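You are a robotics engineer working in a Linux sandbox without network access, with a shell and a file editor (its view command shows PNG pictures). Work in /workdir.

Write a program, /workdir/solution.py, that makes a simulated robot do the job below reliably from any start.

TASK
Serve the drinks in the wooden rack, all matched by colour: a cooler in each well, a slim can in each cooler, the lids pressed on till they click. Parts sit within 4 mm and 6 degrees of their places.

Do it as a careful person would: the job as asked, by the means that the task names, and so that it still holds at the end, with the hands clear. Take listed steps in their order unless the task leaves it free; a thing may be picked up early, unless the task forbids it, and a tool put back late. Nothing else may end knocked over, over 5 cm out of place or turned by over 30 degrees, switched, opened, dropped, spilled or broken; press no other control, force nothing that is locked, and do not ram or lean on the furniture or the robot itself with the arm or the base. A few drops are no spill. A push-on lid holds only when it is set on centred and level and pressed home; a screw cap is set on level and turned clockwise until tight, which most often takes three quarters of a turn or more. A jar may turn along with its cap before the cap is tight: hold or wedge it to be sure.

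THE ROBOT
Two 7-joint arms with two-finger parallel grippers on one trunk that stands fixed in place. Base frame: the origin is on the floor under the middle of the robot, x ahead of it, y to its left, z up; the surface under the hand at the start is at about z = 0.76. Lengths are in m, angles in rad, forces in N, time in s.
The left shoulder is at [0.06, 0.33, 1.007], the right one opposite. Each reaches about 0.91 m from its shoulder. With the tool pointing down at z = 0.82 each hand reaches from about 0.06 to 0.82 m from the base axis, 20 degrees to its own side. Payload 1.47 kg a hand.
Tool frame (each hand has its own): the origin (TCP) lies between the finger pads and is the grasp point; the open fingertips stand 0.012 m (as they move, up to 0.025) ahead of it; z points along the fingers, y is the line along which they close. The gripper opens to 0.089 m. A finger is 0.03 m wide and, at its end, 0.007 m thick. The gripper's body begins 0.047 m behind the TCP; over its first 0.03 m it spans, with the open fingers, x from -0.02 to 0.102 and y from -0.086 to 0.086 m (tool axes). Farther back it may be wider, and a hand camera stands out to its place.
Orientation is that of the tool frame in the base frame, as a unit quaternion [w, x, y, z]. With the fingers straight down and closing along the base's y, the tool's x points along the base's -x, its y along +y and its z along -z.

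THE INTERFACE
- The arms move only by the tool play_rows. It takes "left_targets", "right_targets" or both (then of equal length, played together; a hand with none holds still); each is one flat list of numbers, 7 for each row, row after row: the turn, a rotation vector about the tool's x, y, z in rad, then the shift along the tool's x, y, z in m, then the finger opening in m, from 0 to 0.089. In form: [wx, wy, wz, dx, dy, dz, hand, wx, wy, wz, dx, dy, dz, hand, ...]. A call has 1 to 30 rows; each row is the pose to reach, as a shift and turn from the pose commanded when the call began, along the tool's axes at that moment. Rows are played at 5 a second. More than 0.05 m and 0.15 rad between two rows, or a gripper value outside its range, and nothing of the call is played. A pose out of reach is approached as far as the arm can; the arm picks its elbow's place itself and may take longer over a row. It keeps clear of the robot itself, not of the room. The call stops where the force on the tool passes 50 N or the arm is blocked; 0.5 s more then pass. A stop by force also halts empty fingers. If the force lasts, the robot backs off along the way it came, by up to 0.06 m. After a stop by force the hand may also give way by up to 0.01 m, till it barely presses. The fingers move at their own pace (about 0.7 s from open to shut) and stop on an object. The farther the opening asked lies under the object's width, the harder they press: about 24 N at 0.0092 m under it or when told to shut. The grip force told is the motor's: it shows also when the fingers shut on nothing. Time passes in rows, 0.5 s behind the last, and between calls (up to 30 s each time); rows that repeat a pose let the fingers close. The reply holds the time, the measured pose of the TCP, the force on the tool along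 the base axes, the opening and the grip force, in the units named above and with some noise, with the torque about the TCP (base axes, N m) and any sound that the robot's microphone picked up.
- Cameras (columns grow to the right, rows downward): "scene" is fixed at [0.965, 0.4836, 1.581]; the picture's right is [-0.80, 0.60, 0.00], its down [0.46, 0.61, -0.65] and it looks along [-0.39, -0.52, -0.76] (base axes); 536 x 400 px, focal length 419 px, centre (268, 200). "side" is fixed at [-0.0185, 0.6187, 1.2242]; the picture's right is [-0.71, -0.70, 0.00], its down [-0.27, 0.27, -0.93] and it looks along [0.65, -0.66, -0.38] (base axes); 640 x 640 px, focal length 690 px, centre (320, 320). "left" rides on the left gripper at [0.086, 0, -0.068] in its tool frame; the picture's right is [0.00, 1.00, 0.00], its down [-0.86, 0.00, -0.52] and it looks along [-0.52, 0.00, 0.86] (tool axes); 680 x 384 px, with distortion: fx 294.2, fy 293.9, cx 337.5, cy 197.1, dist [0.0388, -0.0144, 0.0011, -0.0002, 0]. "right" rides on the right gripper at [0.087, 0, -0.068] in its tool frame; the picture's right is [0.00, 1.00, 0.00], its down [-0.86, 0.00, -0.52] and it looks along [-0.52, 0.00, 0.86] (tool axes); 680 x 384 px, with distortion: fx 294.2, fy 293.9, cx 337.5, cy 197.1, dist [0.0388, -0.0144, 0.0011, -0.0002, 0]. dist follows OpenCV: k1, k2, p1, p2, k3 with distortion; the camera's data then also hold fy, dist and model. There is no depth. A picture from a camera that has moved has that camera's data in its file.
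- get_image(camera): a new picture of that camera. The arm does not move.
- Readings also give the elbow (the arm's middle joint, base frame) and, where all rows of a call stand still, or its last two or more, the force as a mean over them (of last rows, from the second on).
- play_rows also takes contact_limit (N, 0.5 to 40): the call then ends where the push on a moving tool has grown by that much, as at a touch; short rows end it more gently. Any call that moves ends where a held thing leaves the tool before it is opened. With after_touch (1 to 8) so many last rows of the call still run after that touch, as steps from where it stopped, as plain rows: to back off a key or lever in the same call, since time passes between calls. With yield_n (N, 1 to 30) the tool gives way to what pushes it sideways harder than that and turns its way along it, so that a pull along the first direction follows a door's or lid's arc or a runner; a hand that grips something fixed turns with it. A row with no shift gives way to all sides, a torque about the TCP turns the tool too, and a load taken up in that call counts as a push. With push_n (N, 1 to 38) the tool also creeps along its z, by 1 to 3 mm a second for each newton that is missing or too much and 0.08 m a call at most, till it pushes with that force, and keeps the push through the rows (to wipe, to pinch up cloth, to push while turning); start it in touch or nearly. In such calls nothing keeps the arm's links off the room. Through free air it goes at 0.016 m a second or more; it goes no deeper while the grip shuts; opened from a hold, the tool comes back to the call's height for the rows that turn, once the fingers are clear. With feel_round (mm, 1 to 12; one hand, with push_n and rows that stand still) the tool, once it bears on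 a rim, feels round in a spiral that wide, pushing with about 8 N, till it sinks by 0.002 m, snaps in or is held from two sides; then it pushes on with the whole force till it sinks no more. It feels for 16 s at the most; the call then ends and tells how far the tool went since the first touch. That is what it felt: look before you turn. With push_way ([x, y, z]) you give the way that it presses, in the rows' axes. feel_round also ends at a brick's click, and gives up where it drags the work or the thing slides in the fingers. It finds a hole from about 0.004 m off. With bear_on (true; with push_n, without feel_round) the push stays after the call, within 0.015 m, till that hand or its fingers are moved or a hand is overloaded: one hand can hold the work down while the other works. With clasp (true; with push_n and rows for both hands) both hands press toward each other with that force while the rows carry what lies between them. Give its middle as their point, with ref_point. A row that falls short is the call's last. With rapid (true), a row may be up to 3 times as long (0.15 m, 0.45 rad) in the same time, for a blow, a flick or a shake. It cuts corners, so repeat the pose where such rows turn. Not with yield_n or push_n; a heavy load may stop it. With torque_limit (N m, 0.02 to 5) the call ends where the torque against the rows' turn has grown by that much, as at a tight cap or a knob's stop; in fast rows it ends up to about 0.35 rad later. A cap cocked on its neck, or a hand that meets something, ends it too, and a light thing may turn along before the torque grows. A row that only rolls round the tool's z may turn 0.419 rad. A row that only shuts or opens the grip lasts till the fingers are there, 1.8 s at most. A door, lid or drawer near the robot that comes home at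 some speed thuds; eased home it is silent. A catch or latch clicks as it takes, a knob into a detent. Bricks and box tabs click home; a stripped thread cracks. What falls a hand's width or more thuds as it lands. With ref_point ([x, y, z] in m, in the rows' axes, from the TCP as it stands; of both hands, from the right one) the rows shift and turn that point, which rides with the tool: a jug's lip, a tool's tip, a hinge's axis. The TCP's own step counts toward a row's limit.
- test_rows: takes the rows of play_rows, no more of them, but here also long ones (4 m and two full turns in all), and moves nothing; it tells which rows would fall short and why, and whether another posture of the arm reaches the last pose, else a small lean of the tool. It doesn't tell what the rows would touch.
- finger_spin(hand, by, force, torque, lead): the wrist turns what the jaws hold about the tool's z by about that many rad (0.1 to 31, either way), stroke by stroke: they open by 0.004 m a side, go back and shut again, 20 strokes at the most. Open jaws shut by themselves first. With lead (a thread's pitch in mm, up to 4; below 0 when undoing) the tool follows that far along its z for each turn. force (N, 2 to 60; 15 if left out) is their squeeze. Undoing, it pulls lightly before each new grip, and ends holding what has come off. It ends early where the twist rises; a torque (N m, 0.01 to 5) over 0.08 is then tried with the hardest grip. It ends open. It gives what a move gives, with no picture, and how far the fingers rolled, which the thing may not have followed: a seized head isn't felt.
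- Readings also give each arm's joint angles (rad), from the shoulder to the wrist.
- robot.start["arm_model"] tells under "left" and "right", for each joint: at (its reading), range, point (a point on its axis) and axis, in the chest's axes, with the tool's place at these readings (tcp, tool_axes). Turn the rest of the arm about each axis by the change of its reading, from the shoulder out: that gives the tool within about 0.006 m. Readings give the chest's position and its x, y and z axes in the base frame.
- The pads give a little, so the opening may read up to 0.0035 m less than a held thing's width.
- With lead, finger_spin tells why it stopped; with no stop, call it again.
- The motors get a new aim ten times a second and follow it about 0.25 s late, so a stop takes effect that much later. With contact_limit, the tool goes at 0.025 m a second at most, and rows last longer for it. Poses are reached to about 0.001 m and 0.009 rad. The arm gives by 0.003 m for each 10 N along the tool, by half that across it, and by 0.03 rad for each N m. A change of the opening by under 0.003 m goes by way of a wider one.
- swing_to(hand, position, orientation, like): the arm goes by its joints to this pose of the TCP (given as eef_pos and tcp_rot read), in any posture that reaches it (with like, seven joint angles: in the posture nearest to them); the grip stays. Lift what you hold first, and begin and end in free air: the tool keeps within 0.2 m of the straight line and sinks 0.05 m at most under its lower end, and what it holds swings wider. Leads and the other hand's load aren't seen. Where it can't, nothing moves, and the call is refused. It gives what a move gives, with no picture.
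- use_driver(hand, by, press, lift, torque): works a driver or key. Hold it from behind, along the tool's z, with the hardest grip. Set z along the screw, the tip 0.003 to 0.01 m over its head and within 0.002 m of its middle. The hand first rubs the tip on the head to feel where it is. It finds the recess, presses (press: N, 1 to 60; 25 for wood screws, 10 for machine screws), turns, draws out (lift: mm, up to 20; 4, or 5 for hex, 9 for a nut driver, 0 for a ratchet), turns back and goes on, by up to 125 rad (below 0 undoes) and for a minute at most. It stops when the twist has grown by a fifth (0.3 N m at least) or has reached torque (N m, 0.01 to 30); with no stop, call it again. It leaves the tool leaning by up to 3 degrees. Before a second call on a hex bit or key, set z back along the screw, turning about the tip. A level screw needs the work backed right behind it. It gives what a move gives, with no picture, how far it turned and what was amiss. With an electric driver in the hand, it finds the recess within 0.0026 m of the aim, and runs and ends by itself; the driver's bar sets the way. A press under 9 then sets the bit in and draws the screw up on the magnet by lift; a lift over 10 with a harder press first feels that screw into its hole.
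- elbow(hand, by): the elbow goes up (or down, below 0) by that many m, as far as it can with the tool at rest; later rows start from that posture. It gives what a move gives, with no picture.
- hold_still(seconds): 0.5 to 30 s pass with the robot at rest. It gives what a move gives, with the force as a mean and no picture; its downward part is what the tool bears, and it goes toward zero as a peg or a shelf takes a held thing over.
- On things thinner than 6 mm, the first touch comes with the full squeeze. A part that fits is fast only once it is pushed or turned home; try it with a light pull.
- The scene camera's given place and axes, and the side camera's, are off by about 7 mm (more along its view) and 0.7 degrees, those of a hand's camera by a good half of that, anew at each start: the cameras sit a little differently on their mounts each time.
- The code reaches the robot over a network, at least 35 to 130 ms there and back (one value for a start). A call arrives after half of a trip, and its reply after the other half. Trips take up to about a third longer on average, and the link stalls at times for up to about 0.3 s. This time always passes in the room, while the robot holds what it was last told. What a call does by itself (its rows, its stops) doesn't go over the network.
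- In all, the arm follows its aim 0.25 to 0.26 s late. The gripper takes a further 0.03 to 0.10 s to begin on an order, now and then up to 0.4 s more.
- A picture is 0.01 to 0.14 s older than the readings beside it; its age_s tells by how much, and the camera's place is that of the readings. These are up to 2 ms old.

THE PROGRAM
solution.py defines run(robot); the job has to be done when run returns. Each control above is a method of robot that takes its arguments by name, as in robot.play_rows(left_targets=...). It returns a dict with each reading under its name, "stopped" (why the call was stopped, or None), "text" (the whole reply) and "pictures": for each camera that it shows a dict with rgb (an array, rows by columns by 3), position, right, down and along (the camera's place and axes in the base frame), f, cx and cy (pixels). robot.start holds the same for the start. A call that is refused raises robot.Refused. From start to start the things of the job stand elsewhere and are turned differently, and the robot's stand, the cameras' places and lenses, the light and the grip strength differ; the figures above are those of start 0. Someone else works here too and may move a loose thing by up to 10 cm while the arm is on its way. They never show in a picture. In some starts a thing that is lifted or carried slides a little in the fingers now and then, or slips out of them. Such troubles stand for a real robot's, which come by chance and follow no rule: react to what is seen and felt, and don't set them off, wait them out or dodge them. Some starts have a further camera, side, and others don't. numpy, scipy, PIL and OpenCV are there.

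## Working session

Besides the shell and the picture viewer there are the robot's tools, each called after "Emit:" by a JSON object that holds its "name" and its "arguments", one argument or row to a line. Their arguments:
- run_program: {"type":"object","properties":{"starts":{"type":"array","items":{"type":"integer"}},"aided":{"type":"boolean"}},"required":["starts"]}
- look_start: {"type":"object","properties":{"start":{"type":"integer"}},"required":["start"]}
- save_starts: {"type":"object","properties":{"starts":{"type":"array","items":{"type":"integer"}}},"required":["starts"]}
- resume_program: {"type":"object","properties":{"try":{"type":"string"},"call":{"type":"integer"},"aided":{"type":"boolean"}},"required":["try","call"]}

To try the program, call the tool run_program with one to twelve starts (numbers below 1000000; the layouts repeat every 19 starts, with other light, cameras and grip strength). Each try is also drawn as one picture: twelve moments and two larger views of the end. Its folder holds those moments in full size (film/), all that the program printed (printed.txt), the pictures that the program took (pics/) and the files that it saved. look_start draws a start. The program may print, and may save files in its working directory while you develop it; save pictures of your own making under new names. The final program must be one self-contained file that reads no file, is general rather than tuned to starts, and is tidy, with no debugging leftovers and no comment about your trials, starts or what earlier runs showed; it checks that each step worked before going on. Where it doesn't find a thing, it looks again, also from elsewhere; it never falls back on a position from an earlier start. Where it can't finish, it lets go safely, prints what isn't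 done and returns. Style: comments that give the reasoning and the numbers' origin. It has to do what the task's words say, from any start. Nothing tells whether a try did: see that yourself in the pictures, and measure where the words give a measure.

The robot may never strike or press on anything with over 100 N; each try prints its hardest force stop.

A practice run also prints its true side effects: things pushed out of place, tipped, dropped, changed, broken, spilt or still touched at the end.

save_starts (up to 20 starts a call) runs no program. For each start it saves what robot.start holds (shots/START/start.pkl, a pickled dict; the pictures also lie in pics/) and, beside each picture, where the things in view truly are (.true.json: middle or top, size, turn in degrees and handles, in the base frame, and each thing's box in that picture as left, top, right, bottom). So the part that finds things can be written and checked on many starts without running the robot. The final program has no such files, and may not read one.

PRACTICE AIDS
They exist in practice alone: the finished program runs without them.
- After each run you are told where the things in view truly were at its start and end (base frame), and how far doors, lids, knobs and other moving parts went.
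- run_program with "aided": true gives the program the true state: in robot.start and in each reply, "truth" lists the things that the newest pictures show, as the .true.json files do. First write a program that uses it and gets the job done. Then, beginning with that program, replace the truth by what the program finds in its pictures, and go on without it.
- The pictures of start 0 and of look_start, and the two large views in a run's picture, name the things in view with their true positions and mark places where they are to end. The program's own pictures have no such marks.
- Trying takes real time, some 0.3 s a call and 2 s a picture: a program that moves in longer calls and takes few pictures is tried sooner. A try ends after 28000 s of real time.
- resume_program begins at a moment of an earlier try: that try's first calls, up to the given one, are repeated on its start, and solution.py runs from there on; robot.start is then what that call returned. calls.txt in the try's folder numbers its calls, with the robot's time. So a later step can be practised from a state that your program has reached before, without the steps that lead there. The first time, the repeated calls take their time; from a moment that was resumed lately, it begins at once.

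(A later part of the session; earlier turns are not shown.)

```bash
cd /workdir; cat src/z_job.py
```

```text
# ---------------------------------------------------------------- the job

TRAVEL = RACK + SHAPES["lid"].seated + 0.05      # an empty hand passes over every part at this height
SQUEEZE = 0.012                                  # asked this far under a part's width, the grip is full
MOST_SETBACKS = 6                                # for one colour
MOST_MOVES = 60                                  # twelve would do if nothing were in the way


class Astray(Trouble):
    def __init__(self, key):
        super().__init__(f"the {name(key)} does not show where it should be")
        self.key = key


def locate(view, kind, top):
    """One picture's measure of a top that should be within 5 mm of `top`, or None."""
    found = sight(view, kind, top - SHAPES[kind].bevel * UP, 0.005)
    return found if found and found.support > 0.4 and abs(found.scale - 1) < 0.06 else None


def in_plain_view(view, scene, key):
    """Whether nearly all of a thing's top lies in the picture, with nothing before it."""
    top = scene.tops[key]
    rim = top + (SHAPES[key[0]].radius + 0.003) * level(np.linspace(0, 2 * np.pi, 16, endpoint=False))
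    rays = rim[:, None] + np.linspace(0.05, 0.8, 30)[:, None] * (view.position - rim)[:, None]
    free = scene.without(key).clearance(rays).min(axis=1) > 0.002
    steep = unit(view.position - top)[2] > 0.7
    return steep and np.mean(free & (view.labels_at(rim[None])[0] != UNSEEN)) > 0.9


def sighting_pose(grip, pose, seat, radius):
    """The pose, set back so far that a seat of this radius shows beyond the held part."""
    held, camera = SHAPES[grip.kind], camera_offset(pose)
    lead = camera @ level(pose[3])
    edge, over = grip.ahead + held.radius - lead, camera[2] - grip.depth
    drop = pose[2] + camera[2] - seat[2]
    nearest = drop * max(edge / over, edge / (over + held.height)) + radius
    # The picture's upper border lies 2 degrees beyond the line of the fingers.
    beyond = max(nearest, min(0, drop * np.tan(grip.tilt + 0.035) - radius))
    return shifted(pose, (grip.ahead - lead - beyond) * level(pose[3]))


class Job:
    def __init__(self, robot):
        self.robot = robot
        self.arms = {hand: Arm(robot, hand) for hand in SIDE}
        self.scene = None
        self.surveys = 0
        self.calibrated = False
        self.clicked = set()        # colours whose lid is fast
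        self.vouched = set()        # things that one picture missed, but a survey found unmoved
        self.setbacks = collections.Counter()

    # ---- looking

    def survey(self):
        views = survey_views(list(self.arms.values()), self.surveys)
        self.surveys += 1
        self.calibrated = self.calibrated or calibrate_on(views, [arm.mount for arm in self.arms.values()])
        self.scene = Scene(find_things(views), *height_map(views))
        say('found',len(self.scene.tops),[(k,(p-TRUE(k))*1000) for k,p in self.scene.tops.items() if norm(p-TRUE(k))>0.002])  #DEV

    def confirm(self, key, seen):
        if not seen and key not in self.vouched:
            raise Astray(key)

    def measure(self, view, key):
        """Corrects a thing's place by a picture from above it."""
        found = locate(view, key[0], self.scene.tops[key])
        say('measure',key,found and ('moved',(found.centre-self.scene.tops[key])[:2]*1000,'err',(found.centre-TRUE(key))[:2]*1000,'size %.1f sup %.2f'%((found.height_by_size()-found.centre[2])*1000,found.support)))  #DEV
        self.confirm(key, found)
        if found:
            self.scene.tops[key] = at_height(found.centre, self.scene.tops[key][2])

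    def go_over(self, arm, pose):
        """Brings the empty hand over everything to this pose's place, and stays high."""
        z = clear_height(self.scene, arm.hand, [arm.aim, pose], OPEN, max(TRAVEL, pose[2]))
        arm.move(at_height(arm.aim, max(z, arm.aim[2])), at_height(pose, z))

    def look_down(self, arm, top, azimuth, tilt, height=0.07):
        """A picture from straight above a top, where an error in its height does not shift it."""
        look = np.array([*top[:2], max(TRAVEL, top[2] + height), azimuth, max(tilt, 0.3)])
        self.go_over(arm, shifted(look, -across(camera_offset(look), UP)))
        return arm.look()

    def take_turn(self, hand):
        """The other arm stands back while this one works."""
        for arm in self.arms.values():
            if arm.hand != hand:
                arm.rest()
        return self.arms[hand]

    # ---- handling

    def pick(self, arm, plan):
        """Closes the fingers on the part. Returns the grip as it really came about."""
        key, kind, scene = plan.key, plan.key[0], self.scene
        say('pick',key,plan.hand,'tilt %.0f'%np.degrees(plan.grip.tilt),'cost %.1f'%plan.cost,plan.to_seat)  #DEV
        view = self.look_down(arm, scene.tops[key], *plan.pick[3:])
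        for other, top in scene.tops.items():
            if other != key and not scene.in_rack(top) and in_plain_view(view, scene, other):
                self.confirm(other, locate(view, other[0], top))
        self.measure(view, key)
        top = scene.tops[key]
        pose = plan.grip.pose(top, plan.pick[3])
        arm.opening = plan.grip.opening
        self.go_over(arm, pose)
        # Loose things may be moved at any time: look once more before the fingers go round the
        # part, and again before they close.
        for goal in (at_height(pose, top[2] + 0.04), pose):
            if not arm.creep(goal, 5, step=0.008):
                raise Trouble(f"the hand touched something on its way to the {name(key)}")
            self.confirm(key, stands_at(arm.look(), kind, top))
        arm.set_opening(plan.grip.width - SQUEEZE)
        # The pads give by up to 3.5 mm.
        if not -0.004 < arm.width - plan.grip.width < 0.003:
            arm.set_opening(plan.grip.opening)
            raise Trouble(f"the fingers did not close on the {name(key)}")
        self.vouched.discard(key)
        del scene.tops[key]
        offset = top - arm.pose[:3]
        return Grip(kind, arm.pose[4], offset @ level(arm.pose[3]), offset[2], 0)

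    def seat(self, arm, key, grip, place):
        """Brings the held part over the one below it, aims by a last picture, and puts it home."""
        (kind, colour), scene = key, self.scene
        below, shape = (BELOW[kind], colour), SHAPES[kind]
        z = max(place[2] + insertion_depth(kind) + 0.025, arm.pose[2] + 0.03)
        for _ in range(2):
            look = sighting_pose(grip, at_height(place, z), scene.tops[below], SHAPES[below[0]].radius + 0.008)
            z = clear_height(scene, arm.hand, [arm.pose, look, place], grip.width, z, grip)
        arm.move(at_height(arm.aim, z), at_height(look, z), step=0.03)
        view = arm.look()
        rim = grip.top(arm.pose) + shape.radius * level(np.linspace(0, 6, 20))
        view.hide(np.vstack([rim, rim - shape.height * UP]))
        self.measure(view, below)
        place = grip.pose(scene.seat(*key), place[3])
        arm.move(at_height(place, z), step=0.03)
        if not (self.press_lid(arm, place) if kind == "lid" else self.insert(arm, kind, place)):
            arm.creep(at_height(arm.aim, z), 8)
            raise Trouble(f"the {name(key)} did not go home")
        if kind == "lid":
            self.clicked.add(colour)
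        self.let_go(arm, key, grip, scene.seat(*key))

    def insert(self, arm, kind, place):
        """Lowers a cooler or a can till it stands on its floor. Returns whether it does."""
        mouth = insertion_depth(kind)
        if arm.creep(shifted(place, (mouth + 0.004) * UP), 4, step=0.008):
            arm.creep(shifted(place, -0.005 * UP), 10, step=0.004)
        # A part that has slid down in the fingers stands on the floor early, but one that is
        # caught stops in the top quarter of its hole.
        for spiral in (4, 8, None):
            say('inserted',(arm.pose-place)*1000)  #DEV
            if arm.pose[2] - place[2] < 0.55 * mouth:
                return True
            if spiral:
                arm.push(12, feel_round=spiral)
        return False

    def press_lid(self, arm, place):
        """Presses the held lid on, harder and feeling round if need be. Returns whether it is fast."""
        before = arm.clicks
        if arm.creep(shifted(place, 0.016 * UP), 4, step=0.008):
            arm.creep(shifted(place, -0.012 * UP), 10, step=0.002)
        for options in ({}, {"feel_round": 4}):
            say('inserted',(arm.pose-place)*1000)  #DEV
            if arm.clicks == before:
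                arm.push(20, **options)
        if arm.clicks > before:
            return True
        # With no click heard, a light pull tells: a lid that is fast lifts its can (2.6 N).
        pressed = arm.aim
        arm.move(shifted(pressed, 0.012 * UP), step=0.005)
        arm.pause(1.5)
        if arm.force[2] > -1.3:
            return False
        arm.creep(pressed, 5, step=0.003)
        return True

    def set_down(self, arm, key, grip, place):
        """Stands the held part on the table."""
        z = clear_height(self.scene, arm.hand, [arm.pose, place], grip.width, arm.pose[2] + 0.03, grip)
        arm.move(at_height(arm.aim, z), at_height(place, z), step=0.03)
        if arm.creep(shifted(place, 0.015 * UP), 3, step=0.008):
            arm.creep(shifted(place, -0.006 * UP), 3, step=0.003)
        if arm.pose[2] - place[2] > grip.slack + 0.003:
            raise Trouble(f"something lies where the {name(key)} was to stand")
        self.let_go(arm, key, grip, grip.top(place))

    def let_go(self, arm, key, grip, top):
        """Opens, rises clear, and sees that the part has stayed."""
        arm.set_opening(grip.opening)
        arm.creep(at_height(arm.aim, max(top[2] + 0.032, arm.aim[2] + 0.01)), 8)
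        self.scene.tops[key] = top
        self.measure(self.look_down(arm, top, *arm.aim[3:]), key)

    def transfer(self, plan):
        arm, grip = self.take_turn(plan.hand), plan.grip
        try:
            grip = self.pick(arm, plan)
            place = grip.pose(plan.grip.top(plan.place), plan.place[3])
            (self.seat if plan.to_seat else self.set_down)(arm, plan.key, grip, place)
        except (Trouble, self.robot.Refused):
            self.withdraw(arm, plan.key, grip)
            raise

    def withdraw(self, arm, key, grip):
        """After a trouble: stands what the hand still holds on the table, and rises straight up."""
        stances = (best_stance(self.scene, arm.hand, grip, spot + SHAPES[key[0]].height * UP, 0.04)
                   for spot in self.scene.free_spots(6))
        places = [place for cost, place in stances if np.isfinite(cost)][:3]
        while arm.is_holding():
            with contextlib.suppress(Trouble):
                if places:
                    self.set_down(arm, key, grip, places.pop(0))
                else:
                    arm.creep(at_height(arm.aim, TABLE), 3)
                    break
        arm.set_opening(max(grip.opening, arm.opening))
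        arm.creep(at_height(arm.aim, max(arm.aim[2], TRAVEL)), 8, step=0.008)

    # ---- the whole

    def is_done(self, key):
        return bool(self.scene) and self.scene.is_placed(*key) and (key[0] != "lid" or key[1] in self.clicked)

    def pending(self):
        """The parts of the first step that is still open, but for colours that were given up."""
        steps = ([(kind, colour) for colour in COLOURS if self.setbacks[colour] < MOST_SETBACKS
                  and not self.is_done((kind, colour))] for kind in BELOW)
        return next((keys for keys in steps if keys), [])

    def inspect(self):
        """A last look at each finished drink: later work might have disturbed it."""
        for key in (("lid", colour) for colour in COLOURS):
            if self.is_done(key):
                top = self.scene.tops[key]
                arm = self.take_turn("left" if self.scene.tops["well", COLOURS[0]][1] > 0.04 else "right")
                outward = top - shoulder(arm.hand)
                self.measure(self.look_down(arm, top, np.arctan2(outward[1], outward[0]), 0.5), key)

    def serve(self):
        for arm in self.arms.values():
            arm.unwind()
        self.survey()
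        for _ in range(MOST_MOVES):
            keys = self.pending()
            try:
                if keys:
                    plan = choose_transfer(self.scene, keys)
                    keys = [plan.key]
                    self.transfer(plan)
                else:
                    self.inspect()
                    if not self.pending():
                        return
            except (Trouble, self.robot.Refused) as trouble:
                print(f"Looking again: {trouble}.")
                self.setbacks.update(colour for _, colour in keys)
                if sum(self.setbacks.values())>8: raise Trouble('dev limit')  #DEV
                before = self.scene.tops
                self.survey()
                if isinstance(trouble, Astray) and trouble.key in self.scene.tops:
                    if norm(self.scene.tops[trouble.key] - before[trouble.key]) < 0.004:
                        self.vouched.add(trouble.key)


def run(robot):
    job = Job(robot)
    try:
        job.serve()
        for arm in job.arms.values():
            arm.rest()
    except (Trouble, robot.Refused) as trouble:
        print(f"Had to stop: {trouble}.")
    undone = [name(key) for key in itertools.product(BELOW, COLOURS) if not job.is_done(key)]
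    print("Not in place: " + ", ".join(undone) + "." if undone else "All four drinks are served.")
```

```bash
cd /workdir; cat src/e_scene.py src/f_plan.py
```

```text
# ---------------------------------------------------------------- the scene

AREA = np.array([[0.25, -0.60], [1.10, 0.70]])       # all of the table that a hand can reach
CELL = 0.005


def colour_shares(views, kind, top):
    """Of the pixels on a thing's coloured surface, the share that each colour has."""
    labels = []
    for view in views:
        toward = view.position - top
        if kind == "can":
            # The band under its shoulder is the last to be hidden by its neighbours.
            if norm(toward[:2]) < 0.3 * toward[2]:
                continue
            ring = 0.0265 * level(np.arctan2(toward[1], toward[0]) + np.linspace(-0.8, 0.8, 9))
            points = np.array([ring - drop * UP for drop in (0.024, 0.029, 0.034)])
        else:
            radii = {"well": (0.034, 0.036), "cooler": (0.025, 0.029), "lid": (0.01, 0.023)}[kind]
            points = np.array([r * level(np.linspace(0, 6, 16)) for r in radii])
        labels.extend(view.labels_at(top + points).ravel())
    counts = np.bincount(np.array(labels, int), minlength=UNSEEN + 1)
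    return counts[:len(COLOURS)] / max(counts[:UNSEEN].sum(), 1)


def candidates(views, kind, z):
    """Places at this height where several pictures show this kind's circle, the best first."""
    grid = ground_grid(*AREA, 0.002)
    # Spreading each score by a cell allows for errors of mounting and height; chance edges
    # score under 0.3.
    votes = sum(np.maximum(cv2.dilate(circle_scores(view, grid, z, SHAPES[kind].edges),
                                      np.ones((3, 3))) - 0.3, 0) for view in views)
    votes = ndimage.gaussian_filter(votes, 0.7)
    peaks = (votes == ndimage.maximum_filter(votes, 15)) & (votes > 0.7)
    return at_height(grid[peaks][np.argsort(-votes[peaks])[:8]], z)


def loose_level(kind):
    """The height of the circle on a thing that stands on the table or on the 5 mm tray."""
    return TABLE + SHAPES[kind].height - SHAPES[kind].bevel + (0 if kind == "well" else 0.003)


def calibrate_on(views, mounts):
    """Any clear circle will do for this, whatever it belongs to. Returns whether there were enough."""
    tracks = [(kind, *track(views, kind, guess, 0.008)) for kind in SHAPES
              for guess in candidates(views, kind, loose_level(kind))[:4]]
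    tracks = [(kind, point, sightings) for kind, point, sightings in tracks
              if len(sightings) >= 4 and abs(point[2] - loose_level(kind)) < 0.02]
    if len(tracks) >= 4:
        calibrate(mounts, tracks)
    return len(tracks) >= 4


def find_things(views):
    """The middle of each upright thing's top, by (kind, colour)."""
    tops, scores = {}, {}
    for kind, shape in SHAPES.items():
        for z in sorted({loose_level(kind), RACK + shape.seated - shape.bevel}):
            for guess in candidates(views, kind, z):
                point, sightings = track(views, kind, guess, 0.005)
                sightings = [s for s in sightings if norm(ray_misses(s, point)) < 1]
                if len(sightings) < 2 or abs(point[2] - z) > 0.008:
                    continue
                scale = np.median([s.scale * (s.view.position[2] - point[2])
                                   / (s.view.position[2] - s.centre[2]) for s in sightings])
                # The floor of a well or a cooler looks like a lid.
                if abs(scale - 1) > 0.04 or (kind == "lid" and z < RACK and any(
                        apart(point, top) < 0.03 for key, top in tops.items() if key[0] != "lid")):
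                    continue
                top = point + shape.bevel * UP
                shares = colour_shares(views, kind, top)
                key, score = (kind, COLOURS[shares.argmax()]), len(sightings) * shares.max()
                if shares.max() > max(0.25, 0.6 * shares.sum()) and score > scores.get(key, 0):
                    tops[key], scores[key] = top, score
    # A part at its final height hides the one that it sits on.
    for kind, colour in itertools.product(reversed(BELOW), COLOURS):
        top = tops.get((kind, colour))
        if top is not None and abs(top[2] - RACK - SHAPES[kind].seated) < 0.007:
            tops.setdefault((BELOW[kind], colour), at_height(top, RACK + SHAPES[BELOW[kind]].seated))
    return tops


def stereo_points(a, b, focal=230.0, size=480):
    """The surface points that two pictures share, up to 0.19 m above the table."""
    base = norm(b.position - a.position)
    right = unit(b.position - a.position)
    along = unit(across(-UP, right))
    depth = a.position[2] - TABLE
    least = int(focal * base / (depth + 0.03))
    count = 16 * int(np.ceil((focal * base / (depth - 0.19) - least) / 16))
    u, v = np.meshgrid(np.arange(size + least + count), np.arange(size))
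    rays = np.stack([(u - size / 2 - least - count) / focal, (v - size / 2) / focal, np.ones(u.shape)], -1)
    rays = rays @ np.array([right, np.cross(along, right), along])
    images, masks = [], []
    for view in (a, b):
        pixels = view.project(view.position + rays)
        images.append(np.clip(view.sample(view.tone, pixels), 0, 255).astype(np.uint8))
        masks.append(cv2.erode(view.sample(view.usable, pixels, False), np.ones((7, 7))) > 0)
    # P1 and P2 are OpenCV's advice for 5 x 5 blocks in three channels.
    matcher = cv2.StereoSGBM_create(least, count, 5, P1=600, P2=2400, disp12MaxDiff=1, preFilterCap=31,
                                    uniquenessRatio=12, speckleWindowSize=80, speckleRange=1)
    shift = matcher.compute(*images) / 16
    good = (shift > least) & masks[0] & masks[1][v, np.maximum(u - shift, 0).astype(int)]
    return a.position + rays[good] * (focal * base / shift[good])[:, None]


def height_map(views):
    """The top surface over each cell (NaN where none shows), and whether it can be trusted."""
    low = np.append(AREA[0], TABLE - 3.5 * CELL)
    shape = (*ground_grid(*AREA, CELL).shape[:2], 42)
    levels = low[2] + (np.arange(shape[2]) + 0.5) * CELL

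    def filled(points):
        cells = np.floor((points - low) / CELL + (0.5, 0.5, 0)).astype(int)
        hit = np.zeros(shape, bool)
        hit[tuple(cells[((cells >= 0) & (cells < shape)).all(axis=1)].T)] = True
        return hit

    votes, passes = np.zeros((2, *shape), np.float32)
    for a, b in itertools.combinations(views, 2):
        if 0.05 < apart(a.position, b.position) < 0.19:
            points = stereo_points(a, b)
            votes += filled(points)
            # Whatever was seen, the way to it is empty up to its last 20 mm.
            rays = points[::5] - a.position
            shares = (levels[:, None] - a.position[2]) / rays[:, 2]
            passes += filled(a.position + (shares[..., None] * rays)[levels[:, None] > points[::5, 2] + 0.02])
    # Depth is no sharper than three layers. A surface needs two votes, and as many as there
    # are pairs that see through it.
    near, moment = (ndimage.convolve1d(values, np.ones(3), axis=2, mode="constant")
                    for values in (votes, votes * levels))
    solid = (near >= np.maximum(2, passes)) & (near >= ndimage.maximum_filter1d(near, 5, axis=2))
    layer = (solid * np.arange(shape[2])).argmax(axis=2)[..., None]
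    near, moment = (np.take_along_axis(values, layer, axis=2)[..., 0] for values in (near, moment))
    heights = np.where(solid.any(axis=2), moment / np.maximum(near, 1), np.nan)
    # The hand's moving shadow gives false matches in mid-air. A real thing gets more votes
    # than they do, or hides the table under it.
    return heights, (near >= 4) | (votes[..., levels < TABLE + 0.01].sum(axis=2) == 0)


class Scene:
    """The parts as cylinders, and everything else as a height map."""

    def __init__(self, tops, heights, trusted):
        self.tops = tops
        self.grid = ground_grid(*AREA, CELL)
        # Smoothed over 45 mm, stereo tells the table from the tray's floor 5 mm above it.
        bare = np.abs(ndimage.median_filter(np.nan_to_num(heights), 9) - TABLE) < 0.0045
        self.bare_radius = ndimage.distance_transform_edt(bare, CELL)
        clutter = np.nan_to_num(heights, nan=TABLE)
        for (kind, _), top in tops.items():
            # Stereo smears a thing's outline by up to 18 mm.
            mine = apart(self.grid, top) < SHAPES[kind].radius + 0.018
            clutter[mine] = np.minimum(clutter[mine], RACK if self.in_rack(top) else TABLE)
        # False matches come as small specks; what is as low as the tray is left to touch.
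        clutter = ndimage.median_filter(clutter, 3)
        blobs, _ = ndimage.label(clutter > TABLE + 0.018)
        real = (blobs > 0) & (np.bincount(blobs.ravel(), trusted.ravel())[blobs] >= 20)
        self.clutter = np.where(real, clutter, 0)
        layers = TABLE + CELL * np.arange(50)
        self.distances = ndimage.distance_transform_edt(layers > self.clutter[..., None], CELL)

    def without(self, key):
        scene = copy.copy(self)
        scene.tops = {other: top for other, top in self.tops.items() if other != key}
        return scene

    def in_rack(self, point):
        return any(apart(point, top) < 0.02 for (kind, _), top in self.tops.items() if kind == "well")

    def seat(self, kind, colour):
        """Where this part's top is to be: over the middle of the one below it."""
        return at_height(self.tops[BELOW[kind], colour], RACK + SHAPES[kind].seated)

    def is_placed(self, kind, colour):
        if (kind, colour) not in self.tops or (BELOW[kind], colour) not in self.tops:
            return False
        # Only its seat holds a part at this height. Sideways, the rack may have been nudged
        # since the part below was last seen.
        top, seat = self.tops[kind, colour], self.seat(kind, colour)
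        return apart(top, seat) < 0.01 and abs(top[2] - seat[2]) < 0.0035

    def clearance(self, points, skip=()):
        """The distance from each point to the nearest thing."""
        cells = np.rint((points - np.append(AREA[0], TABLE)) / CELL).astype(int)
        inside = np.clip(cells, 0, np.array(self.distances.shape) - 1)
        gap = self.distances[inside[..., 0], inside[..., 1], inside[..., 2]] + CELL * norm(cells - inside)
        for key, top in self.tops.items():
            if key not in skip:
                beside, above = apart(points, top) - SHAPES[key[0]].radius, points[..., 2] - top[2]
                gap = np.minimum(gap, np.where((beside > 0) & (above > 0), np.hypot(beside, above),
                                               np.maximum(beside, above)))
        return gap

    def free_spots(self, count):
        """Places on the bare table, 5 cm apart; those first that both hands reach with ease."""
        spots = at_height(self.grid[::2, ::2][self.bare_radius[::2, ::2] > 0.04], TABLE)
        room = self.clearance(spots + 0.01 * UP)
        strain = np.max([np.abs(apart(spots, shoulder(hand)) - 0.55) for hand in SIDE], axis=0)
        chosen = []
        for spot in spots[room > 0.06][np.argsort((strain - 0.8 * np.minimum(room, 0.12))[room > 0.06])]:
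            if len(chosen) < count and all(apart(spot, other) > 0.05 for other in chosen):
                chosen.append(spot)
        return chosen


# ---------------------------------------------------------------- planning

@dataclass(frozen=True)
class Grip:
    """A way to hold an upright part. Kept at one tilt, the part stays upright at any azimuth."""
    kind: str
    tilt: float
    ahead: float      # the part's axis lies this far beyond the TCP
    depth: float      # its top lies this far above the TCP
    cost: float

    @property
    def width(self):
        return 2 * SHAPES[self.kind].radius

    @property
    def opening(self):
        return self.width + 0.014

    @property
    def slack(self):
        """How far the part can slide down and still be held: the pads end 22 mm under the TCP."""
        return self.depth + 0.022

    def pose(self, top, azimuth):
        angles = np.stack([azimuth, np.full_like(azimuth, self.tilt)], axis=-1)
        return np.concatenate([top - self.depth * UP - self.ahead * level(azimuth), angles], axis=-1)

    def top(self, pose):
        return pose[..., :3] + self.depth * UP + self.ahead * level(pose[..., 3])


def grips(kind):
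    """Leaning adds reach, and so does a hold near the fingertips; a deep hold is firmer."""
    if kind == "lid":
        # The pads' lowest corner ends 3 mm above the lid's foot and 5 mm short of its axis.
        tip, tilts = finger_tip(2 * SHAPES[kind].radius), np.radians([-18, -9, 0, 8, 16, 23, 30, 37])
        return [Grip(kind, t, max(tip * np.sin(t) - PAD * np.cos(t) + 0.005, 0),
                     SHAPES[kind].height - 0.003 - tip * np.cos(t) - PAD * abs(np.sin(t)),
                     ((t - 0.15) / 0.2) ** 2) for t in tilts]
    # 17 mm down a can, the fingertips still clear the rim of its cooler.
    depths = {0.017: 0, 0.008: 1, 0.0: 4} if kind == "can" else {0.012: 0, 0.003: 0.7, -0.005: 3}
    leans = [(0, 0), (10, 0), (20, 0), (28, 0), (35, 0), (42, 0), (42, 0.008), (47, 0.008), (47, 0.014)]
    return [Grip(kind, np.radians(tilt), ahead, depth, cost + ((tilt - 15) / 20) ** 2 + (ahead / 0.007) ** 2)
            for (tilt, ahead), (depth, cost) in itertools.product(leans, depths.items())
            if ahead == 0 or depth > 0]


def hand_clearance(scene, hand, poses, openings, skip=()):
    """For each pose, the least gap round fingers, hand and forearm. Fingers ignore `skip`."""
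    def placed(points):
        return poses[:, None, :3] + points @ tool_rotation(poses).transpose(0, 2, 1)
    fingers = np.vstack([finger_points(opening) for opening in openings])
    return np.min([scene.clearance(placed(fingers), skip).min(axis=1),
                   scene.clearance(placed(BODY_POINTS)).min(axis=1),
                   scene.clearance(arm_centres(hand, poses)).min(axis=1) - WRIST_RADIUS], axis=0)


def best_stance(scene, hand, grip, top, rise):
    """The cheapest azimuth for a grip at this place, reached from `rise` above: (cost, pose)."""
    outward = top - shoulder(hand)
    swing = np.radians(np.arange(-105, 106, 7.5))
    poses = grip.pose(top, np.arctan2(outward[1], outward[0]) + swing)
    spare = np.minimum(spare_reach(hand, poses), spare_reach(hand, shifted(poses, rise * UP)))
    poses, swing, spare = (values[spare > 0.002] for values in (poses, swing, spare))
    if not len(poses):
        return np.inf, None
    stack = [key for key, other in scene.tops.items() if apart(other, top) < 0.02]
    gap = hand_clearance(scene, hand, poses, (grip.width, grip.opening), stack)
    # Each term is 1 where it begins to matter: 9 mm of room, 12 mm of reach, 60 degrees of
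    # swing, a wrist bent by 10 degrees.
    cost = (np.maximum(0.014 - gap, 0) / 0.005) ** 4 + np.maximum(0.04 - gap, 0) / 0.04
    cost += (np.maximum(0.025 - spare, 0) / 0.013) ** 2 + (swing / 1.05) ** 2
    cost += (np.maximum(0.35 - wrist_bend(hand, poses), 0) / 0.175) ** 2
    cost[gap < 0.003] = np.inf
    return cost.min(), poses[cost.argmin()]


def clear_height(scene, hand, waypoints, opening, lowest, grip=None):
    """The lowest TCP height for going level through these poses.

    The hand stays 22 mm clear of everything, and what it holds 8 mm, however far it may slide.
    """
    path = np.vstack([np.linspace(a, b, int(apart(a, b) / 0.02 + abs(a[3] - b[3]) / 0.2) + 2)
                      for a, b in zip(waypoints, waypoints[1:])])
    for z in np.arange(lowest, 1.2, 0.005):
        poses = pulled_in(hand, at_height(path, z))
        clear = hand_clearance(scene, hand, poses, (opening,)).min() > 0.022
        if clear and grip:
            shape = SHAPES[grip.kind]
            foot = shape.radius * level(np.linspace(0, 2 * np.pi, 13)) - (shape.height + grip.slack) * UP
            clear = scene.clearance(grip.top(poses)[:, None] + foot).min() > 0.008
        if clear:
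            break
    return z


@dataclass
class Transfer:
    key: tuple
    hand: str
    grip: Grip
    pick: np.ndarray
    place: np.ndarray
    to_seat: bool
    cost: float


def insertion_depth(kind):
    """How far a part goes down from the first touch of the one below it."""
    return SHAPES[BELOW[kind]].seated + SHAPES[kind].height - SHAPES[kind].seated


def plan_transfer(scene, key, spot=None):
    """The cheapest way for one hand to bring a part to its seat, or to a spot on the table."""
    kind = key[0]
    goal = scene.seat(*key) if spot is None else spot + SHAPES[kind].height * UP
    rise = 0.025 + (insertion_depth(kind) if spot is None else 0)
    options = []
    for hand, grip in itertools.product(SIDE, grips(kind)):
        place_cost, place = best_stance(scene, hand, grip, goal, rise)
        if np.isfinite(place_cost):
            pick_cost, pick = best_stance(scene, hand, grip, scene.tops[key], 0.04)
            options.append(Transfer(key, hand, grip, pick, place, spot is None, grip.cost + pick_cost + place_cost))
    rest = scene.without(key)
    for plan in sorted((plan for plan in options if np.isfinite(plan.cost)), key=lambda plan: plan.cost):
        ends = np.array([plan.pick, plan.place])
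        z = clear_height(rest, plan.hand, ends, plan.grip.width, plan.place[2] + rise, plan.grip)
        # Reach shrinks with height. The lift may slant once the part is above its neighbours.
        if spare_reach(plan.hand, at_height(ends, z - plan.grip.slack)).min() > -0.003:
            return plan
    return None


def plan_set_aside(scene, key):
    plans = (plan_transfer(scene, key, spot) for spot in scene.free_spots(4))
    return next((plan for plan in plans if plan), None)


def choose_transfer(scene, keys):
    """The next move toward seating these parts."""
    def urgency(plan):
        # The back row is best filled first, before the hand has to lean over the front row.
        return plan.cost - 30 * scene.seat(*plan.key)[0]

    missing = [key for kind, colour in keys for key in ((kind, colour), (BELOW[kind], colour))
               if key not in scene.tops]
    keys = [key for key in keys if all(other[1] != key[1] for other in missing)]
    if not keys:
        raise Trouble("no picture shows the " + " or the ".join(map(name, missing)))
    direct = [plan for plan in (plan_transfer(scene, key) for key in keys) if plan]
    easy = [plan for plan in direct if plan.cost < 12]
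    if easy:
        return min(easy, key=urgency)
    # Setting a part down on the way lets the other hand, or another grip, finish. That is
    # worth as much as a cost of 5.
    relays = [plan for plan in (plan_set_aside(scene, key) for key in keys) if plan
              and apart(plan.pick, plan.place) > 0.1]
    best = min(direct + relays, key=lambda plan: plan.cost + 5 * (not plan.to_seat), default=None)
    if best and best.cost < 25:
        return best
    # What remains is hemmed in: move the neighbour whose absence helps most.
    choices = [(best.cost, best)] if best else []
    for key, other in itertools.product(keys, scene.tops):
        if other != key and not scene.in_rack(scene.tops[other]):
            freed, aside = plan_set_aside(scene.without(other), key), None
            if freed:
                aside = plan_set_aside(scene, other)
            if aside:
                choices.append((freed.cost + aside.cost + 8, aside))
    if not choices:
        raise Trouble("no hand can get at the " + " or the ".join(map(name, keys)))
    return min(choices, key=lambda choice: choice[0])[1]
```

```bash
cd /workdir; cat src/c_see.py src/d_fit.py src/d_outline.py; cat dev/wrap.py dev/build.sh dev/lg.sh dev/load.py
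```

```text
# ---------------------------------------------------------------- pictures

GREY, DARK, OTHER, UNSEEN = 4, 5, 6, 7


def colour_labels(rgb):
    """Per pixel: an index into COLOURS, GREY, DARK or OTHER."""
    hue, saturation, value = cv2.split(cv2.cvtColor(rgb / np.float32(255), cv2.COLOR_RGB2HSV))
    labels = np.full(hue.shape, OTHER, np.uint8)
    labels[saturation < 0.42] = GREY
    # Wood and tiles have hues of 20 to 30 degrees, between red and yellow. Yellow in deep shade
    # comes close to that, but is fully saturated. In glare the strong channels clip: colours
    # pale, and yellow goes to 60 degrees.
    glare = (value > 0.9) & (saturation > 0.25)
    labels[((hue < 16) | (hue > 335)) & ((saturation > 0.5) | (glare & (hue < 11)))] = 0
    labels[(hue < 72) & (((hue > 34) & (saturation > 0.55)) | ((hue > 28) & (saturation > 0.94))
                         | ((hue > 48) & glare))] = 1
    labels[(hue > 76) & (hue < 170) & (saturation > 0.22)] = 2
    labels[(hue > 195) & (hue < 275) & (saturation > 0.2)] = 3
    labels[value < 0.05] = DARK
    return labels


class View:
    """A hand camera's picture. `mount` is the camera's error (turn, shift), shared by all its pictures.

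    The camera's place is worked out from the tool's reading rather than taken from the picture:
    the two differ by about a millimetre, and it is the tool that has to meet the part.
    """

    def __init__(self, picture, mount, tool_position, tool_axes, opening):
        self.mount = mount
        self.given_position = tool_position + tool_axes @ CAMERA
        self.given_axes = CAMERA_AXES @ tool_axes.T
        self.focal = np.array([picture["f"], picture.get("fy", picture["f"])])
        self.middle = np.array([picture["cx"], picture["cy"]])
        self.dist = np.array(picture.get("dist", np.zeros(5)), float)
        rgb = np.asarray(picture["rgb"], np.float32)
        self.soft = cv2.GaussianBlur(rgb, (0, 0), 0.6)
        # The square root lifts the hand's shadow without blowing up the grain as a log would.
        self.tone = 16 * np.sqrt(self.soft + 4)
        self.labels = colour_labels(cv2.GaussianBlur(rgb, (0, 0), 0.9))
        self.usable = np.zeros(self.labels.shape, np.uint8)
        self.usable[3:-2, 2:-2] = 1
        outline = finger_outline(opening)
        root = (opening / 2 - 0.002, outline[4, 1])
        for part, side in itertools.product((outline[:4], outline[3:]), (-1, 1)):
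            corners = [(x, side * y, z) for x in (-0.016, 0.016) for y, z in (*part, root)]
            self.hide(tool_position + np.array(corners) @ tool_axes.T, margin=6)

    @property
    def axes(self):
        return turn(self.mount[:3]) @ self.given_axes

    @property
    def position(self):
        return self.given_position + self.mount[3:] @ self.given_axes

    def hide(self, points, margin=4):
        """Takes the convex hull of these points out of use."""
        hull = cv2.convexHull(np.clip(self.project(points), -2000, 2000).astype(np.int32))
        cv2.fillConvexPoly(self.usable, hull, 0)
        cv2.polylines(self.usable, [hull], True, 0, 2 * margin)

    def project(self, points):
        local = (points - self.position) @ self.axes.T
        depth = np.maximum(local[..., 2], 1e-3)
        x, y = local[..., 0] / depth, local[..., 1] / depth
        k1, k2, p1, p2, k3 = self.dist
        r2 = np.minimum(x * x + y * y, 2.2)      # the lens model folds back past the corners
        gain = 1 + r2 * (k1 + r2 * (k2 + r2 * k3))
        u = x * gain + 2 * p1 * x * y + p2 * (r2 + 2 * x * x)
        v = y * gain + p1 * (r2 + 2 * y * y) + 2 * p2 * x * y
        return np.stack([u, v], axis=-1) * self.focal + self.middle

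    def sample(self, image, pixels, blend=True, outside=0):
        grid = np.clip(pixels, -1e4, 1e4).astype(np.float32)
        grid = grid.reshape(-1, pixels.shape[-2], 2)
        values = cv2.remap(image, grid, None, cv2.INTER_LINEAR if blend else cv2.INTER_NEAREST,
                           borderValue=outside)
        return values.reshape(pixels.shape[:-1] + image.shape[2:])

    def labels_at(self, points):
        pixels = self.project(points)
        labels = self.sample(self.labels, pixels, False, UNSEEN)
        return np.where(self.sample(self.usable, pixels, False) > 0, labels, UNSEEN)

    def pixel_size(self, point):
        return max((point - self.position) @ self.axes[2], 0.03) / self.focal[0]


def ground_grid(low, high, step):
    x, y = np.meshgrid(np.arange(low[0], high[0], step), np.arange(low[1], high[1], step),
                       indexing="ij")
    return np.stack([x, y, np.zeros_like(x)], axis=-1)


def edge_field(image, blur, grain):
    """Per pixel, an edge's normal as (cos, sin) of twice its angle, so that its sign drops out.

    All edges well above the grain have length 1 and so count alike.
    """
    image = cv2.GaussianBlur(image, (0, 0), blur) if blur else image
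    gx, gy = (cv2.Sobel(image, cv2.CV_32F, dx, 1 - dx, scale=1 / 8) for dx in (1, 0))
    xx, yy, xy = (gx * gx).sum(-1), (gy * gy).sum(-1), (gx * gy).sum(-1)
    return np.stack([xx - yy, 2 * xy], axis=-1) / (xx + yy + grain ** 2)[..., None]


def circle_scores(view, grid, z, radii):
    """For each cell: how much of a level circle round it runs along edges (1 = all of it)."""
    step = grid[1, 0, 0] - grid[0, 0, 0]
    pixels = view.project(grid + z * UP)
    coarse = step / view.pixel_size(at_height(view.position, z))
    tone = cv2.GaussianBlur(view.tone, (0, 0), 0.4 * coarse) if coarse > 1.5 else view.tone
    seen = cv2.erode(view.sample(view.usable, pixels, False), np.ones((3, 3)))
    field = edge_field(view.sample(tone, pixels), 0, 6.0) * seen[..., None]
    span = np.arange(-int(radii[0] / step) - 2, int(radii[0] / step) + 3) * step
    u, v = np.meshgrid(span, span)
    ring = sum(np.exp(-0.5 * ((np.hypot(u, v) - r) / (0.45 * step)) ** 2) for r in radii)
    angle = 2 * np.arctan2(v, u)
    return sum(cv2.filter2D(field[..., k], -1, ring / ring.sum() * wave(angle))
               for k, wave in enumerate((np.cos, np.sin)))


# ---------------------------------------------------------------- circles

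@dataclass
class Sighting:
    """A circle as one picture shows it: where the ray to its middle meets the assumed level."""
    view: View
    centre: np.ndarray
    scale: float        # seen size over true size; above 1 it stands higher than assumed
    support: float      # the share of the circle that has an edge on it

    def __post_init__(self):
        self.ray = self.view.axes @ (self.centre - self.view.position)

    def centre_at(self, z):
        ray = self.ray @ self.view.axes
        return self.view.position + ray * (z - self.view.position[2]) / ray[2]

    def height_by_size(self):
        eye = self.view.position[2]
        return eye - (eye - self.centre[2]) / self.scale


def line_offsets(view, points, normals, reach, width=0.0):
    """Seeks an edge across each point, or with a width a bright line: (offset, strength)."""
    steps = np.linspace(-1, 1, 13) * reach
    size = view.pixel_size(points.mean(axis=0))
    lines = points[:, None] + steps[None, :, None] * normals[:, None]
    half = max(0.85 * width, 1.7 * size if width else 0.6 * size) * normals[:, None]
    inner, on, outer = (view.sample(view.soft, view.project(lines + k * half)) for k in (-1, 0, 1))
    if width:
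        response = (on - (inner + outer) / 2).max(axis=-1)
        contrast = 2 * np.minimum((on - inner).max(axis=-1), (on - outer).max(axis=-1))
    else:
        response = contrast = np.linalg.norm(outer - inner, axis=-1)
    peak = (response[:, 1:-1] >= response[:, :-2]) & (response[:, 1:-1] > response[:, 2:])
    best = 1 + np.argmax(response[:, 1:-1] * peak * np.exp(-(steps[1:-1] / reach) ** 2), axis=1)
    rows = np.arange(len(points))
    before, top, after = (response[rows, best + k] for k in (-1, 0, 1))
    shift = 0.5 * (before - after) / np.minimum(before - 2 * top + after, -1e-6)
    seen = view.sample(view.usable, view.project(lines), False).all(axis=1)
    # Grain grows with the root of the brightness.
    strength = 8 * contrast[rows, best] / np.sqrt(on[rows, best].mean(axis=-1) + 10)
    return (steps[best] + np.clip(shift, -1, 1) * (steps[1] - steps[0]),
            strength * (seen & peak[rows, best - 1]))


def sight(view, kind, guess, reach):
    """Finds this kind's top within `reach` of the guess and fits it to a fraction of a pixel."""
    shape = SHAPES[kind]
    if (guess - view.position) @ view.axes[2] < 0.04:
        return None
    size = view.pixel_size(guess)
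    step = max(0.001, size)
    span = shape.radius + reach + 5 * step
    grid = ground_grid(guess[:2] - span, guess[:2] + span, step)
    scores = circle_scores(view, grid, guess[2], shape.edges)
    scores[np.linalg.norm(grid[..., :2] - guess[:2], axis=-1) > reach + step] = -1
    cell = np.unravel_index(scores.argmax(), scores.shape)
    if scores[cell] < 0.25:
        return None
    centre, true_radius = grid[cell] + guess[2] * UP, shape.edges[0] - shape.wall / 2
    radius = true_radius
    normals = level(np.linspace(0, 2 * np.pi, 120, endpoint=False))
    design = np.column_stack([normals[:, :2], np.ones(len(normals))])
    for window in (max(2.5 * size, 0.002), 2.5 * size, 2 * size, 2 * size):
        offset, strength = line_offsets(view, centre + radius * normals, normals, window, shape.wall)
        trust = np.clip((strength - 2.5) / 8, 0, 1)
        change = np.zeros(3)
        for tolerance in (2.0, 1.0, 0.5, 0.4):
            miss = (offset - design @ change) / size
            weight = trust / (1 + (miss / tolerance) ** 2) ** 2
            # The damping holds the size where only an arc shows.
            change = np.linalg.solve(design.T @ (design * weight[:, None]) + np.diag([0.1, 0.1, 2]),
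                                     design.T @ (weight * offset) - [0, 0, 2 * (radius - true_radius)])
        centre = centre + [change[0], change[1], 0]
        radius += change[2]
    return Sighting(view, centre, radius / true_radius, np.mean((strength > 4) & (np.abs(miss) < 0.9)))


def ray_misses(sighting, point):
    """By how many pixels a point lies off the sighting's ray."""
    view = sighting.view
    local = view.axes @ (point - view.position)
    return (local[:2] / local[2] - sighting.ray[:2] / sighting.ray[2]) * view.focal


def triangulate(sightings, guess, height_spread):
    def misses(point):
        return np.concatenate([ray_misses(s, point) * s.support ** 2 for s in sightings]
                              + [[0.3 * (point[2] - guess[2]) / height_spread]])
    return least_squares(misses, guess, loss="cauchy", f_scale=0.7, x_scale=0.001).x


def track(views, kind, guess, reach):
    """One circle in several pictures: its middle, and the sightings that agree on it."""
    sightings = [sight(view, kind, guess, reach) for view in views]
    sightings = [s for s in sightings if s and s.support > 0.7 and abs(s.scale - 1) < 0.1]
    return (triangulate(sightings, guess, 0.01) if sightings else guess), sightings


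def calibrate(mounts, tracks):
    """Solves for the hand cameras' mounting errors. tracks: (kind, middle, sightings)."""
    spread = np.tile([0.007] * 3 + [0.004] * 3, len(mounts))      # as the cameras are specified
    seen = [(i, s) for i, (_, _, sightings) in enumerate(tracks) for s in sightings]
    index = np.array([i for i, _ in seen])
    camera = np.array([[s.view.mount is mount for mount in mounts].index(True) for _, s in seen])
    given_axes = np.array([s.view.given_axes for _, s in seen])
    given_position = np.array([s.view.given_position for _, s in seen])
    flat = np.array([s.ray[:2] / s.ray[2] for _, s in seen])
    weight = np.array([s.view.focal * s.support ** 2 for _, s in seen])
    wells = np.array([kind == "well" for kind, _, _ in tracks])
    count = len(spread)

    def misses(values):
        errors, points = values[:count].reshape(-1, 6)[camera], values[count:].reshape(-1, 3)
        local = np.einsum("nij,nj->ni", given_axes, points[index] - given_position) - errors[:, 3:]
        local = Rotation.from_rotvec(errors[:, :3]).apply(local)
        # Views from above tell little of a common error in height: the rack's top settles it.
        rack = (points[wells, 2] - RACK) / 0.002
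        pixels = ((local[:, :2] / local[:, 2:] - flat) * weight).ravel()
        # Past a third of a pixel a miss counts less and less.
        pixels = np.sign(pixels) * tolerance * np.sqrt(np.log1p((pixels / tolerance) ** 2))
        return np.concatenate([pixels, 0.2 * values[:count] / spread, rack])

    values = np.concatenate(list(mounts) + [point for _, point, _ in tracks])
    for tolerance in (2.0, 0.3):
        values = least_squares(misses, values, x_scale=0.001, max_nfev=25).x
    for mount, errors in zip(mounts, values[:count].reshape(-1, 6)):
        mount[:] = errors


def outline_scores(view, kind, tops, axes):
    """For each pose of a part, the share of its rim, sides and foot that runs along edges."""
    shape = SHAPES[kind]
    tops, axes = tops[:, None], axes[:, None]
    toward = across(view.position - tops, axes)
    front, side = unit(toward), np.cross(axes, unit(toward))
    facing = np.arccos(np.minimum(shape.radius / norm(toward), 1))      # half the wall that shows

    def on_wall(radius, angle, drop):
        ring = np.cos(angle)[..., None] * front + np.sin(angle)[..., None] * side
        return view.project(tops + radius * ring - np.reshape(drop, (-1, 1)) * axes)

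    down = np.linspace(0.2, 0.85, int(shape.height / 0.012) + 2) * shape.height
    rim = on_wall(shape.edges[0], np.linspace(0, 2 * np.pi, 48), shape.bevel)
    lines = [rim, on_wall(shape.radius, facing * np.linspace(-1, 1, 20), shape.height - shape.taper),
             on_wall(shape.radius, facing, down), on_wall(shape.radius, -facing, down)]
    pixels = np.hstack(lines)
    u, v = np.moveaxis(unit(np.hstack([np.gradient(line, axis=1) for line in lines])), -1, 0)
    seen = view.sample(view.usable, pixels, False).astype(float)
    seen[:, rim.shape[1]:] *= facing > 0.5
    straight, slanted = np.moveaxis(view.sample(edge_field(view.tone, 1.0, 4.0), pixels), -1, 0)
    return (seen * ((v * v - u * u) * straight - 2 * u * v * slanted)).sum(axis=1) / (seen.sum(axis=1) + 5)


def stands_at(view, kind, top):
    """Whether a part stands within 3 mm of this place. Near the lens its outline tells best."""
    tops = at_height(ground_grid(top[:2] - 0.003, top[:2] + 0.0035, 0.001), top[2]).reshape(-1, 3)
    return outline_scores(view, kind, tops, np.tile(UP, (len(tops), 1))).max() > 0.45


# ======== dev wrapper (not part of the final program)
import pickle, time as _time
np.set_printoptions(precision=1, suppress=True, linewidth=250)
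LOGF = None
def say(*a):
    print(*a, file=LOGF, flush=True)
def true_things(r):
    T = {}
    for t in r.get('truth', []) or []:
        n = t['name'].split()
        if n[0] == 'slim': T['can', n[1]] = t
        elif n[-1] in ('cooler', 'lid'): T[n[-1], n[0]] = t
    return T
class Spy:
    def __init__(s, robot):
        s.r = robot; s.start = robot.start; s.Refused = robot.Refused; s.log = []; s.last = robot.start; s.n = 0; s.T = true_things(robot.start); s.t0 = _time.time()
    def __getattr__(s, name):
        f = getattr(s.r, name)
        def call(**kw):
            s.n += 1
            try: r = f(**kw)
            except s.Refused as e:
                say(s.n, name, 'REFUSED', e); raise
            s.T.update(true_things(r))
            if name == 'get_image':
                s.log.append((s.n, kw['camera'], r, {k: v for k, v in s.last.items() if k not in ('pictures', 'truth', 'arm_model')}))
                say(s.n, 'pic', len(s.log) - 1, kw['camera'])
            elif name == 'test_rows': say(s.n, 'test', r['text'])
            else:
                s.last = r
                h = kw.get('hand') or ('left' if 'left_targets' in kw else 'right')
                w, x, y, z = r[h + '_tcp_rot']; R = Rotation.from_quat([x, y, z, w]).as_matrix(); p = np.array(r[h + '_eef_pos'])
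                extra = [l for l in r['text'].split('\n') if l and not l.startswith(('left_', 'right_', 'chest', 'time_s')) and 'allow a turn' not in l and l != r['stopped']]
                near = ''
                for k, t in true_things(r).items():
                    c = np.array(t['centre']); top = c + [0, 0, SHAPES[k[0]].height / 2]
                    if norm(top - p) < 0.045 or norm(c - p) < 0.045:
                        az = np.arctan2(R[0, 1], -R[1, 1]); near += f" [{k[1]} {k[0]} rel {turn([0, 0, -az]) @ (top - p) * 1000} tilt {t['tilt']}]"
                opts = {k: v for k, v in kw.items() if not k.endswith('targets') and k not in ('hand', 'orientation', 'like', 'position')}
                st = (r['stopped'] or '')
                st = 'TOUCH' if 'changed by as much' in st else st
                say(s.n, h[0].upper(), len(kw.get(h + '_targets', [])) // 7, 't%.0f' % r['time_s'], p * 1000, 'az%.0f t%.1f' % (np.degrees(np.arctan2(R[0, 1], -R[1, 1])), np.degrees(np.arctan2(R[2, 0], -R[2, 2]))),
                    'F', np.array(r[h + '_force']), 'g%.1f/%.0f' % (r[h + '_grip_width'] * 1000, r[h + '_finger_force']), 'e%.2f q%s' % (r[h + '_elbow'][2], np.array(r[h + '_joint angles'])[4:]), opts or '', st, [e for e in extra if 'changed by as much' not in e] or '', near)
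            return r
        return call
_run = run
def run(robot):
    global LOGF, SPY, print
    LOGF = open('log.txt', 'w'); SPY = Spy(robot)
    import builtins, traceback
    def print(*a, **k):
        builtins.print(*a, **k)
        if 'file' not in k: builtins.print('>>', *a, file=LOGF, flush=True)
    try: _run(SPY)
    except Exception: print(traceback.format_exc())
    finally:
        say('real time', round(_time.time() - SPY.t0), 'cpu', round(_time.process_time()))
        pickle.dump(SPY.log, open('log.pkl', 'wb'))
def TRUE(key):
    t = SPY.T.get(key)
    return np.r_[t['centre'][:2], t['foot_top_z'][1]] if t else np.full(3, np.nan)
#!/bin/bash
# build.sh [final | main-file]
cd /workdir
if [ "$1" = final ]; then cat src/[a-z]_*.py | grep -v '#DEV' > solution.py
elif [ -n "$1" ]; then cat src/[a-z]_*.py $1 dev/wrap.py > solution.py
else cat src/[a-z]_*.py dev/wrap.py > solution.py; fi
python3 -m py_compile solution.py && wc -l solution.py
#!/bin/bash
# lg.sh run from-pattern count
sed -e 's/ e[01]\.[0-9]* q\[[^]]*\]//' -e 's/  */ /g' -e "s/{'contact_limit': \([0-9.]*\)}/lim\1/" -e "s/, 'push_way': \[[^]]*\]//" -e 's/np.float64//g' -e 's/array//' -e "s/[()']//g" runs/$1/log.txt | grep -v "^ e " | grep -A${3:-20} -m1 -E "$2" | cut -c1-${4:-300}
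import pickle, glob, sys, time, numpy as np
np.set_printoptions(precision=2, suppress=True, linewidth=200)
exec(''.join(open(f).read() for f in sorted(glob.glob('/workdir/src/[a-y]_*.py'))),globals())
HANDS=tuple(SIDE)
def load(f,mounts=None):
    L=pickle.load(open(f,'rb')); mounts=mounts or {h:np.zeros(6) for h in HANDS}; views=[]; T={}
    for tag,cam,r,st in L:
        if cam in HANDS:
            w,x,y,z=st[cam+'_tcp_rot'];R=Rotation.from_quat([x,y,z,w]).as_matrix(); v=View(r['pictures'][cam],mounts[cam],np.array(st[cam+'_eef_pos']),R,st[cam+'_grip_width']); v.rgb=r['pictures'][cam]['rgb']; v.R=R; v.tcp=np.array(st[cam+'_eef_pos']); v.full=r.get('truth'); v.tag=tag; v.hand=cam; v.truth=truth(r); v.st=st; views.append(v)
        for k,p in truth(r).items(): T.setdefault(k,p)
    return views,mounts,T
def truth(r):
    T={}
    for t in r.get('truth',[]):
        if 'foot_top_z' not in t: continue
        n=t['name'].split();p=np.r_[t['centre'][:2],t['foot_top_z'][1]]
        if n[0]=='slim': T['can',n[1]]=p
        elif n[-1] in('cooler','lid'): T[n[-1],n[0]]=p
        elif n[-1]=='rack':
            Rz=turn([0,0,np.radians(t['yaw']+90)])
            for c,o in dict(red=(-1,1),green=(1,1),blue=(1,-1),yellow=(-1,-1)).items(): T['well',c]=p+Rz@np.r_[o,0]*0.048
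    return T
```

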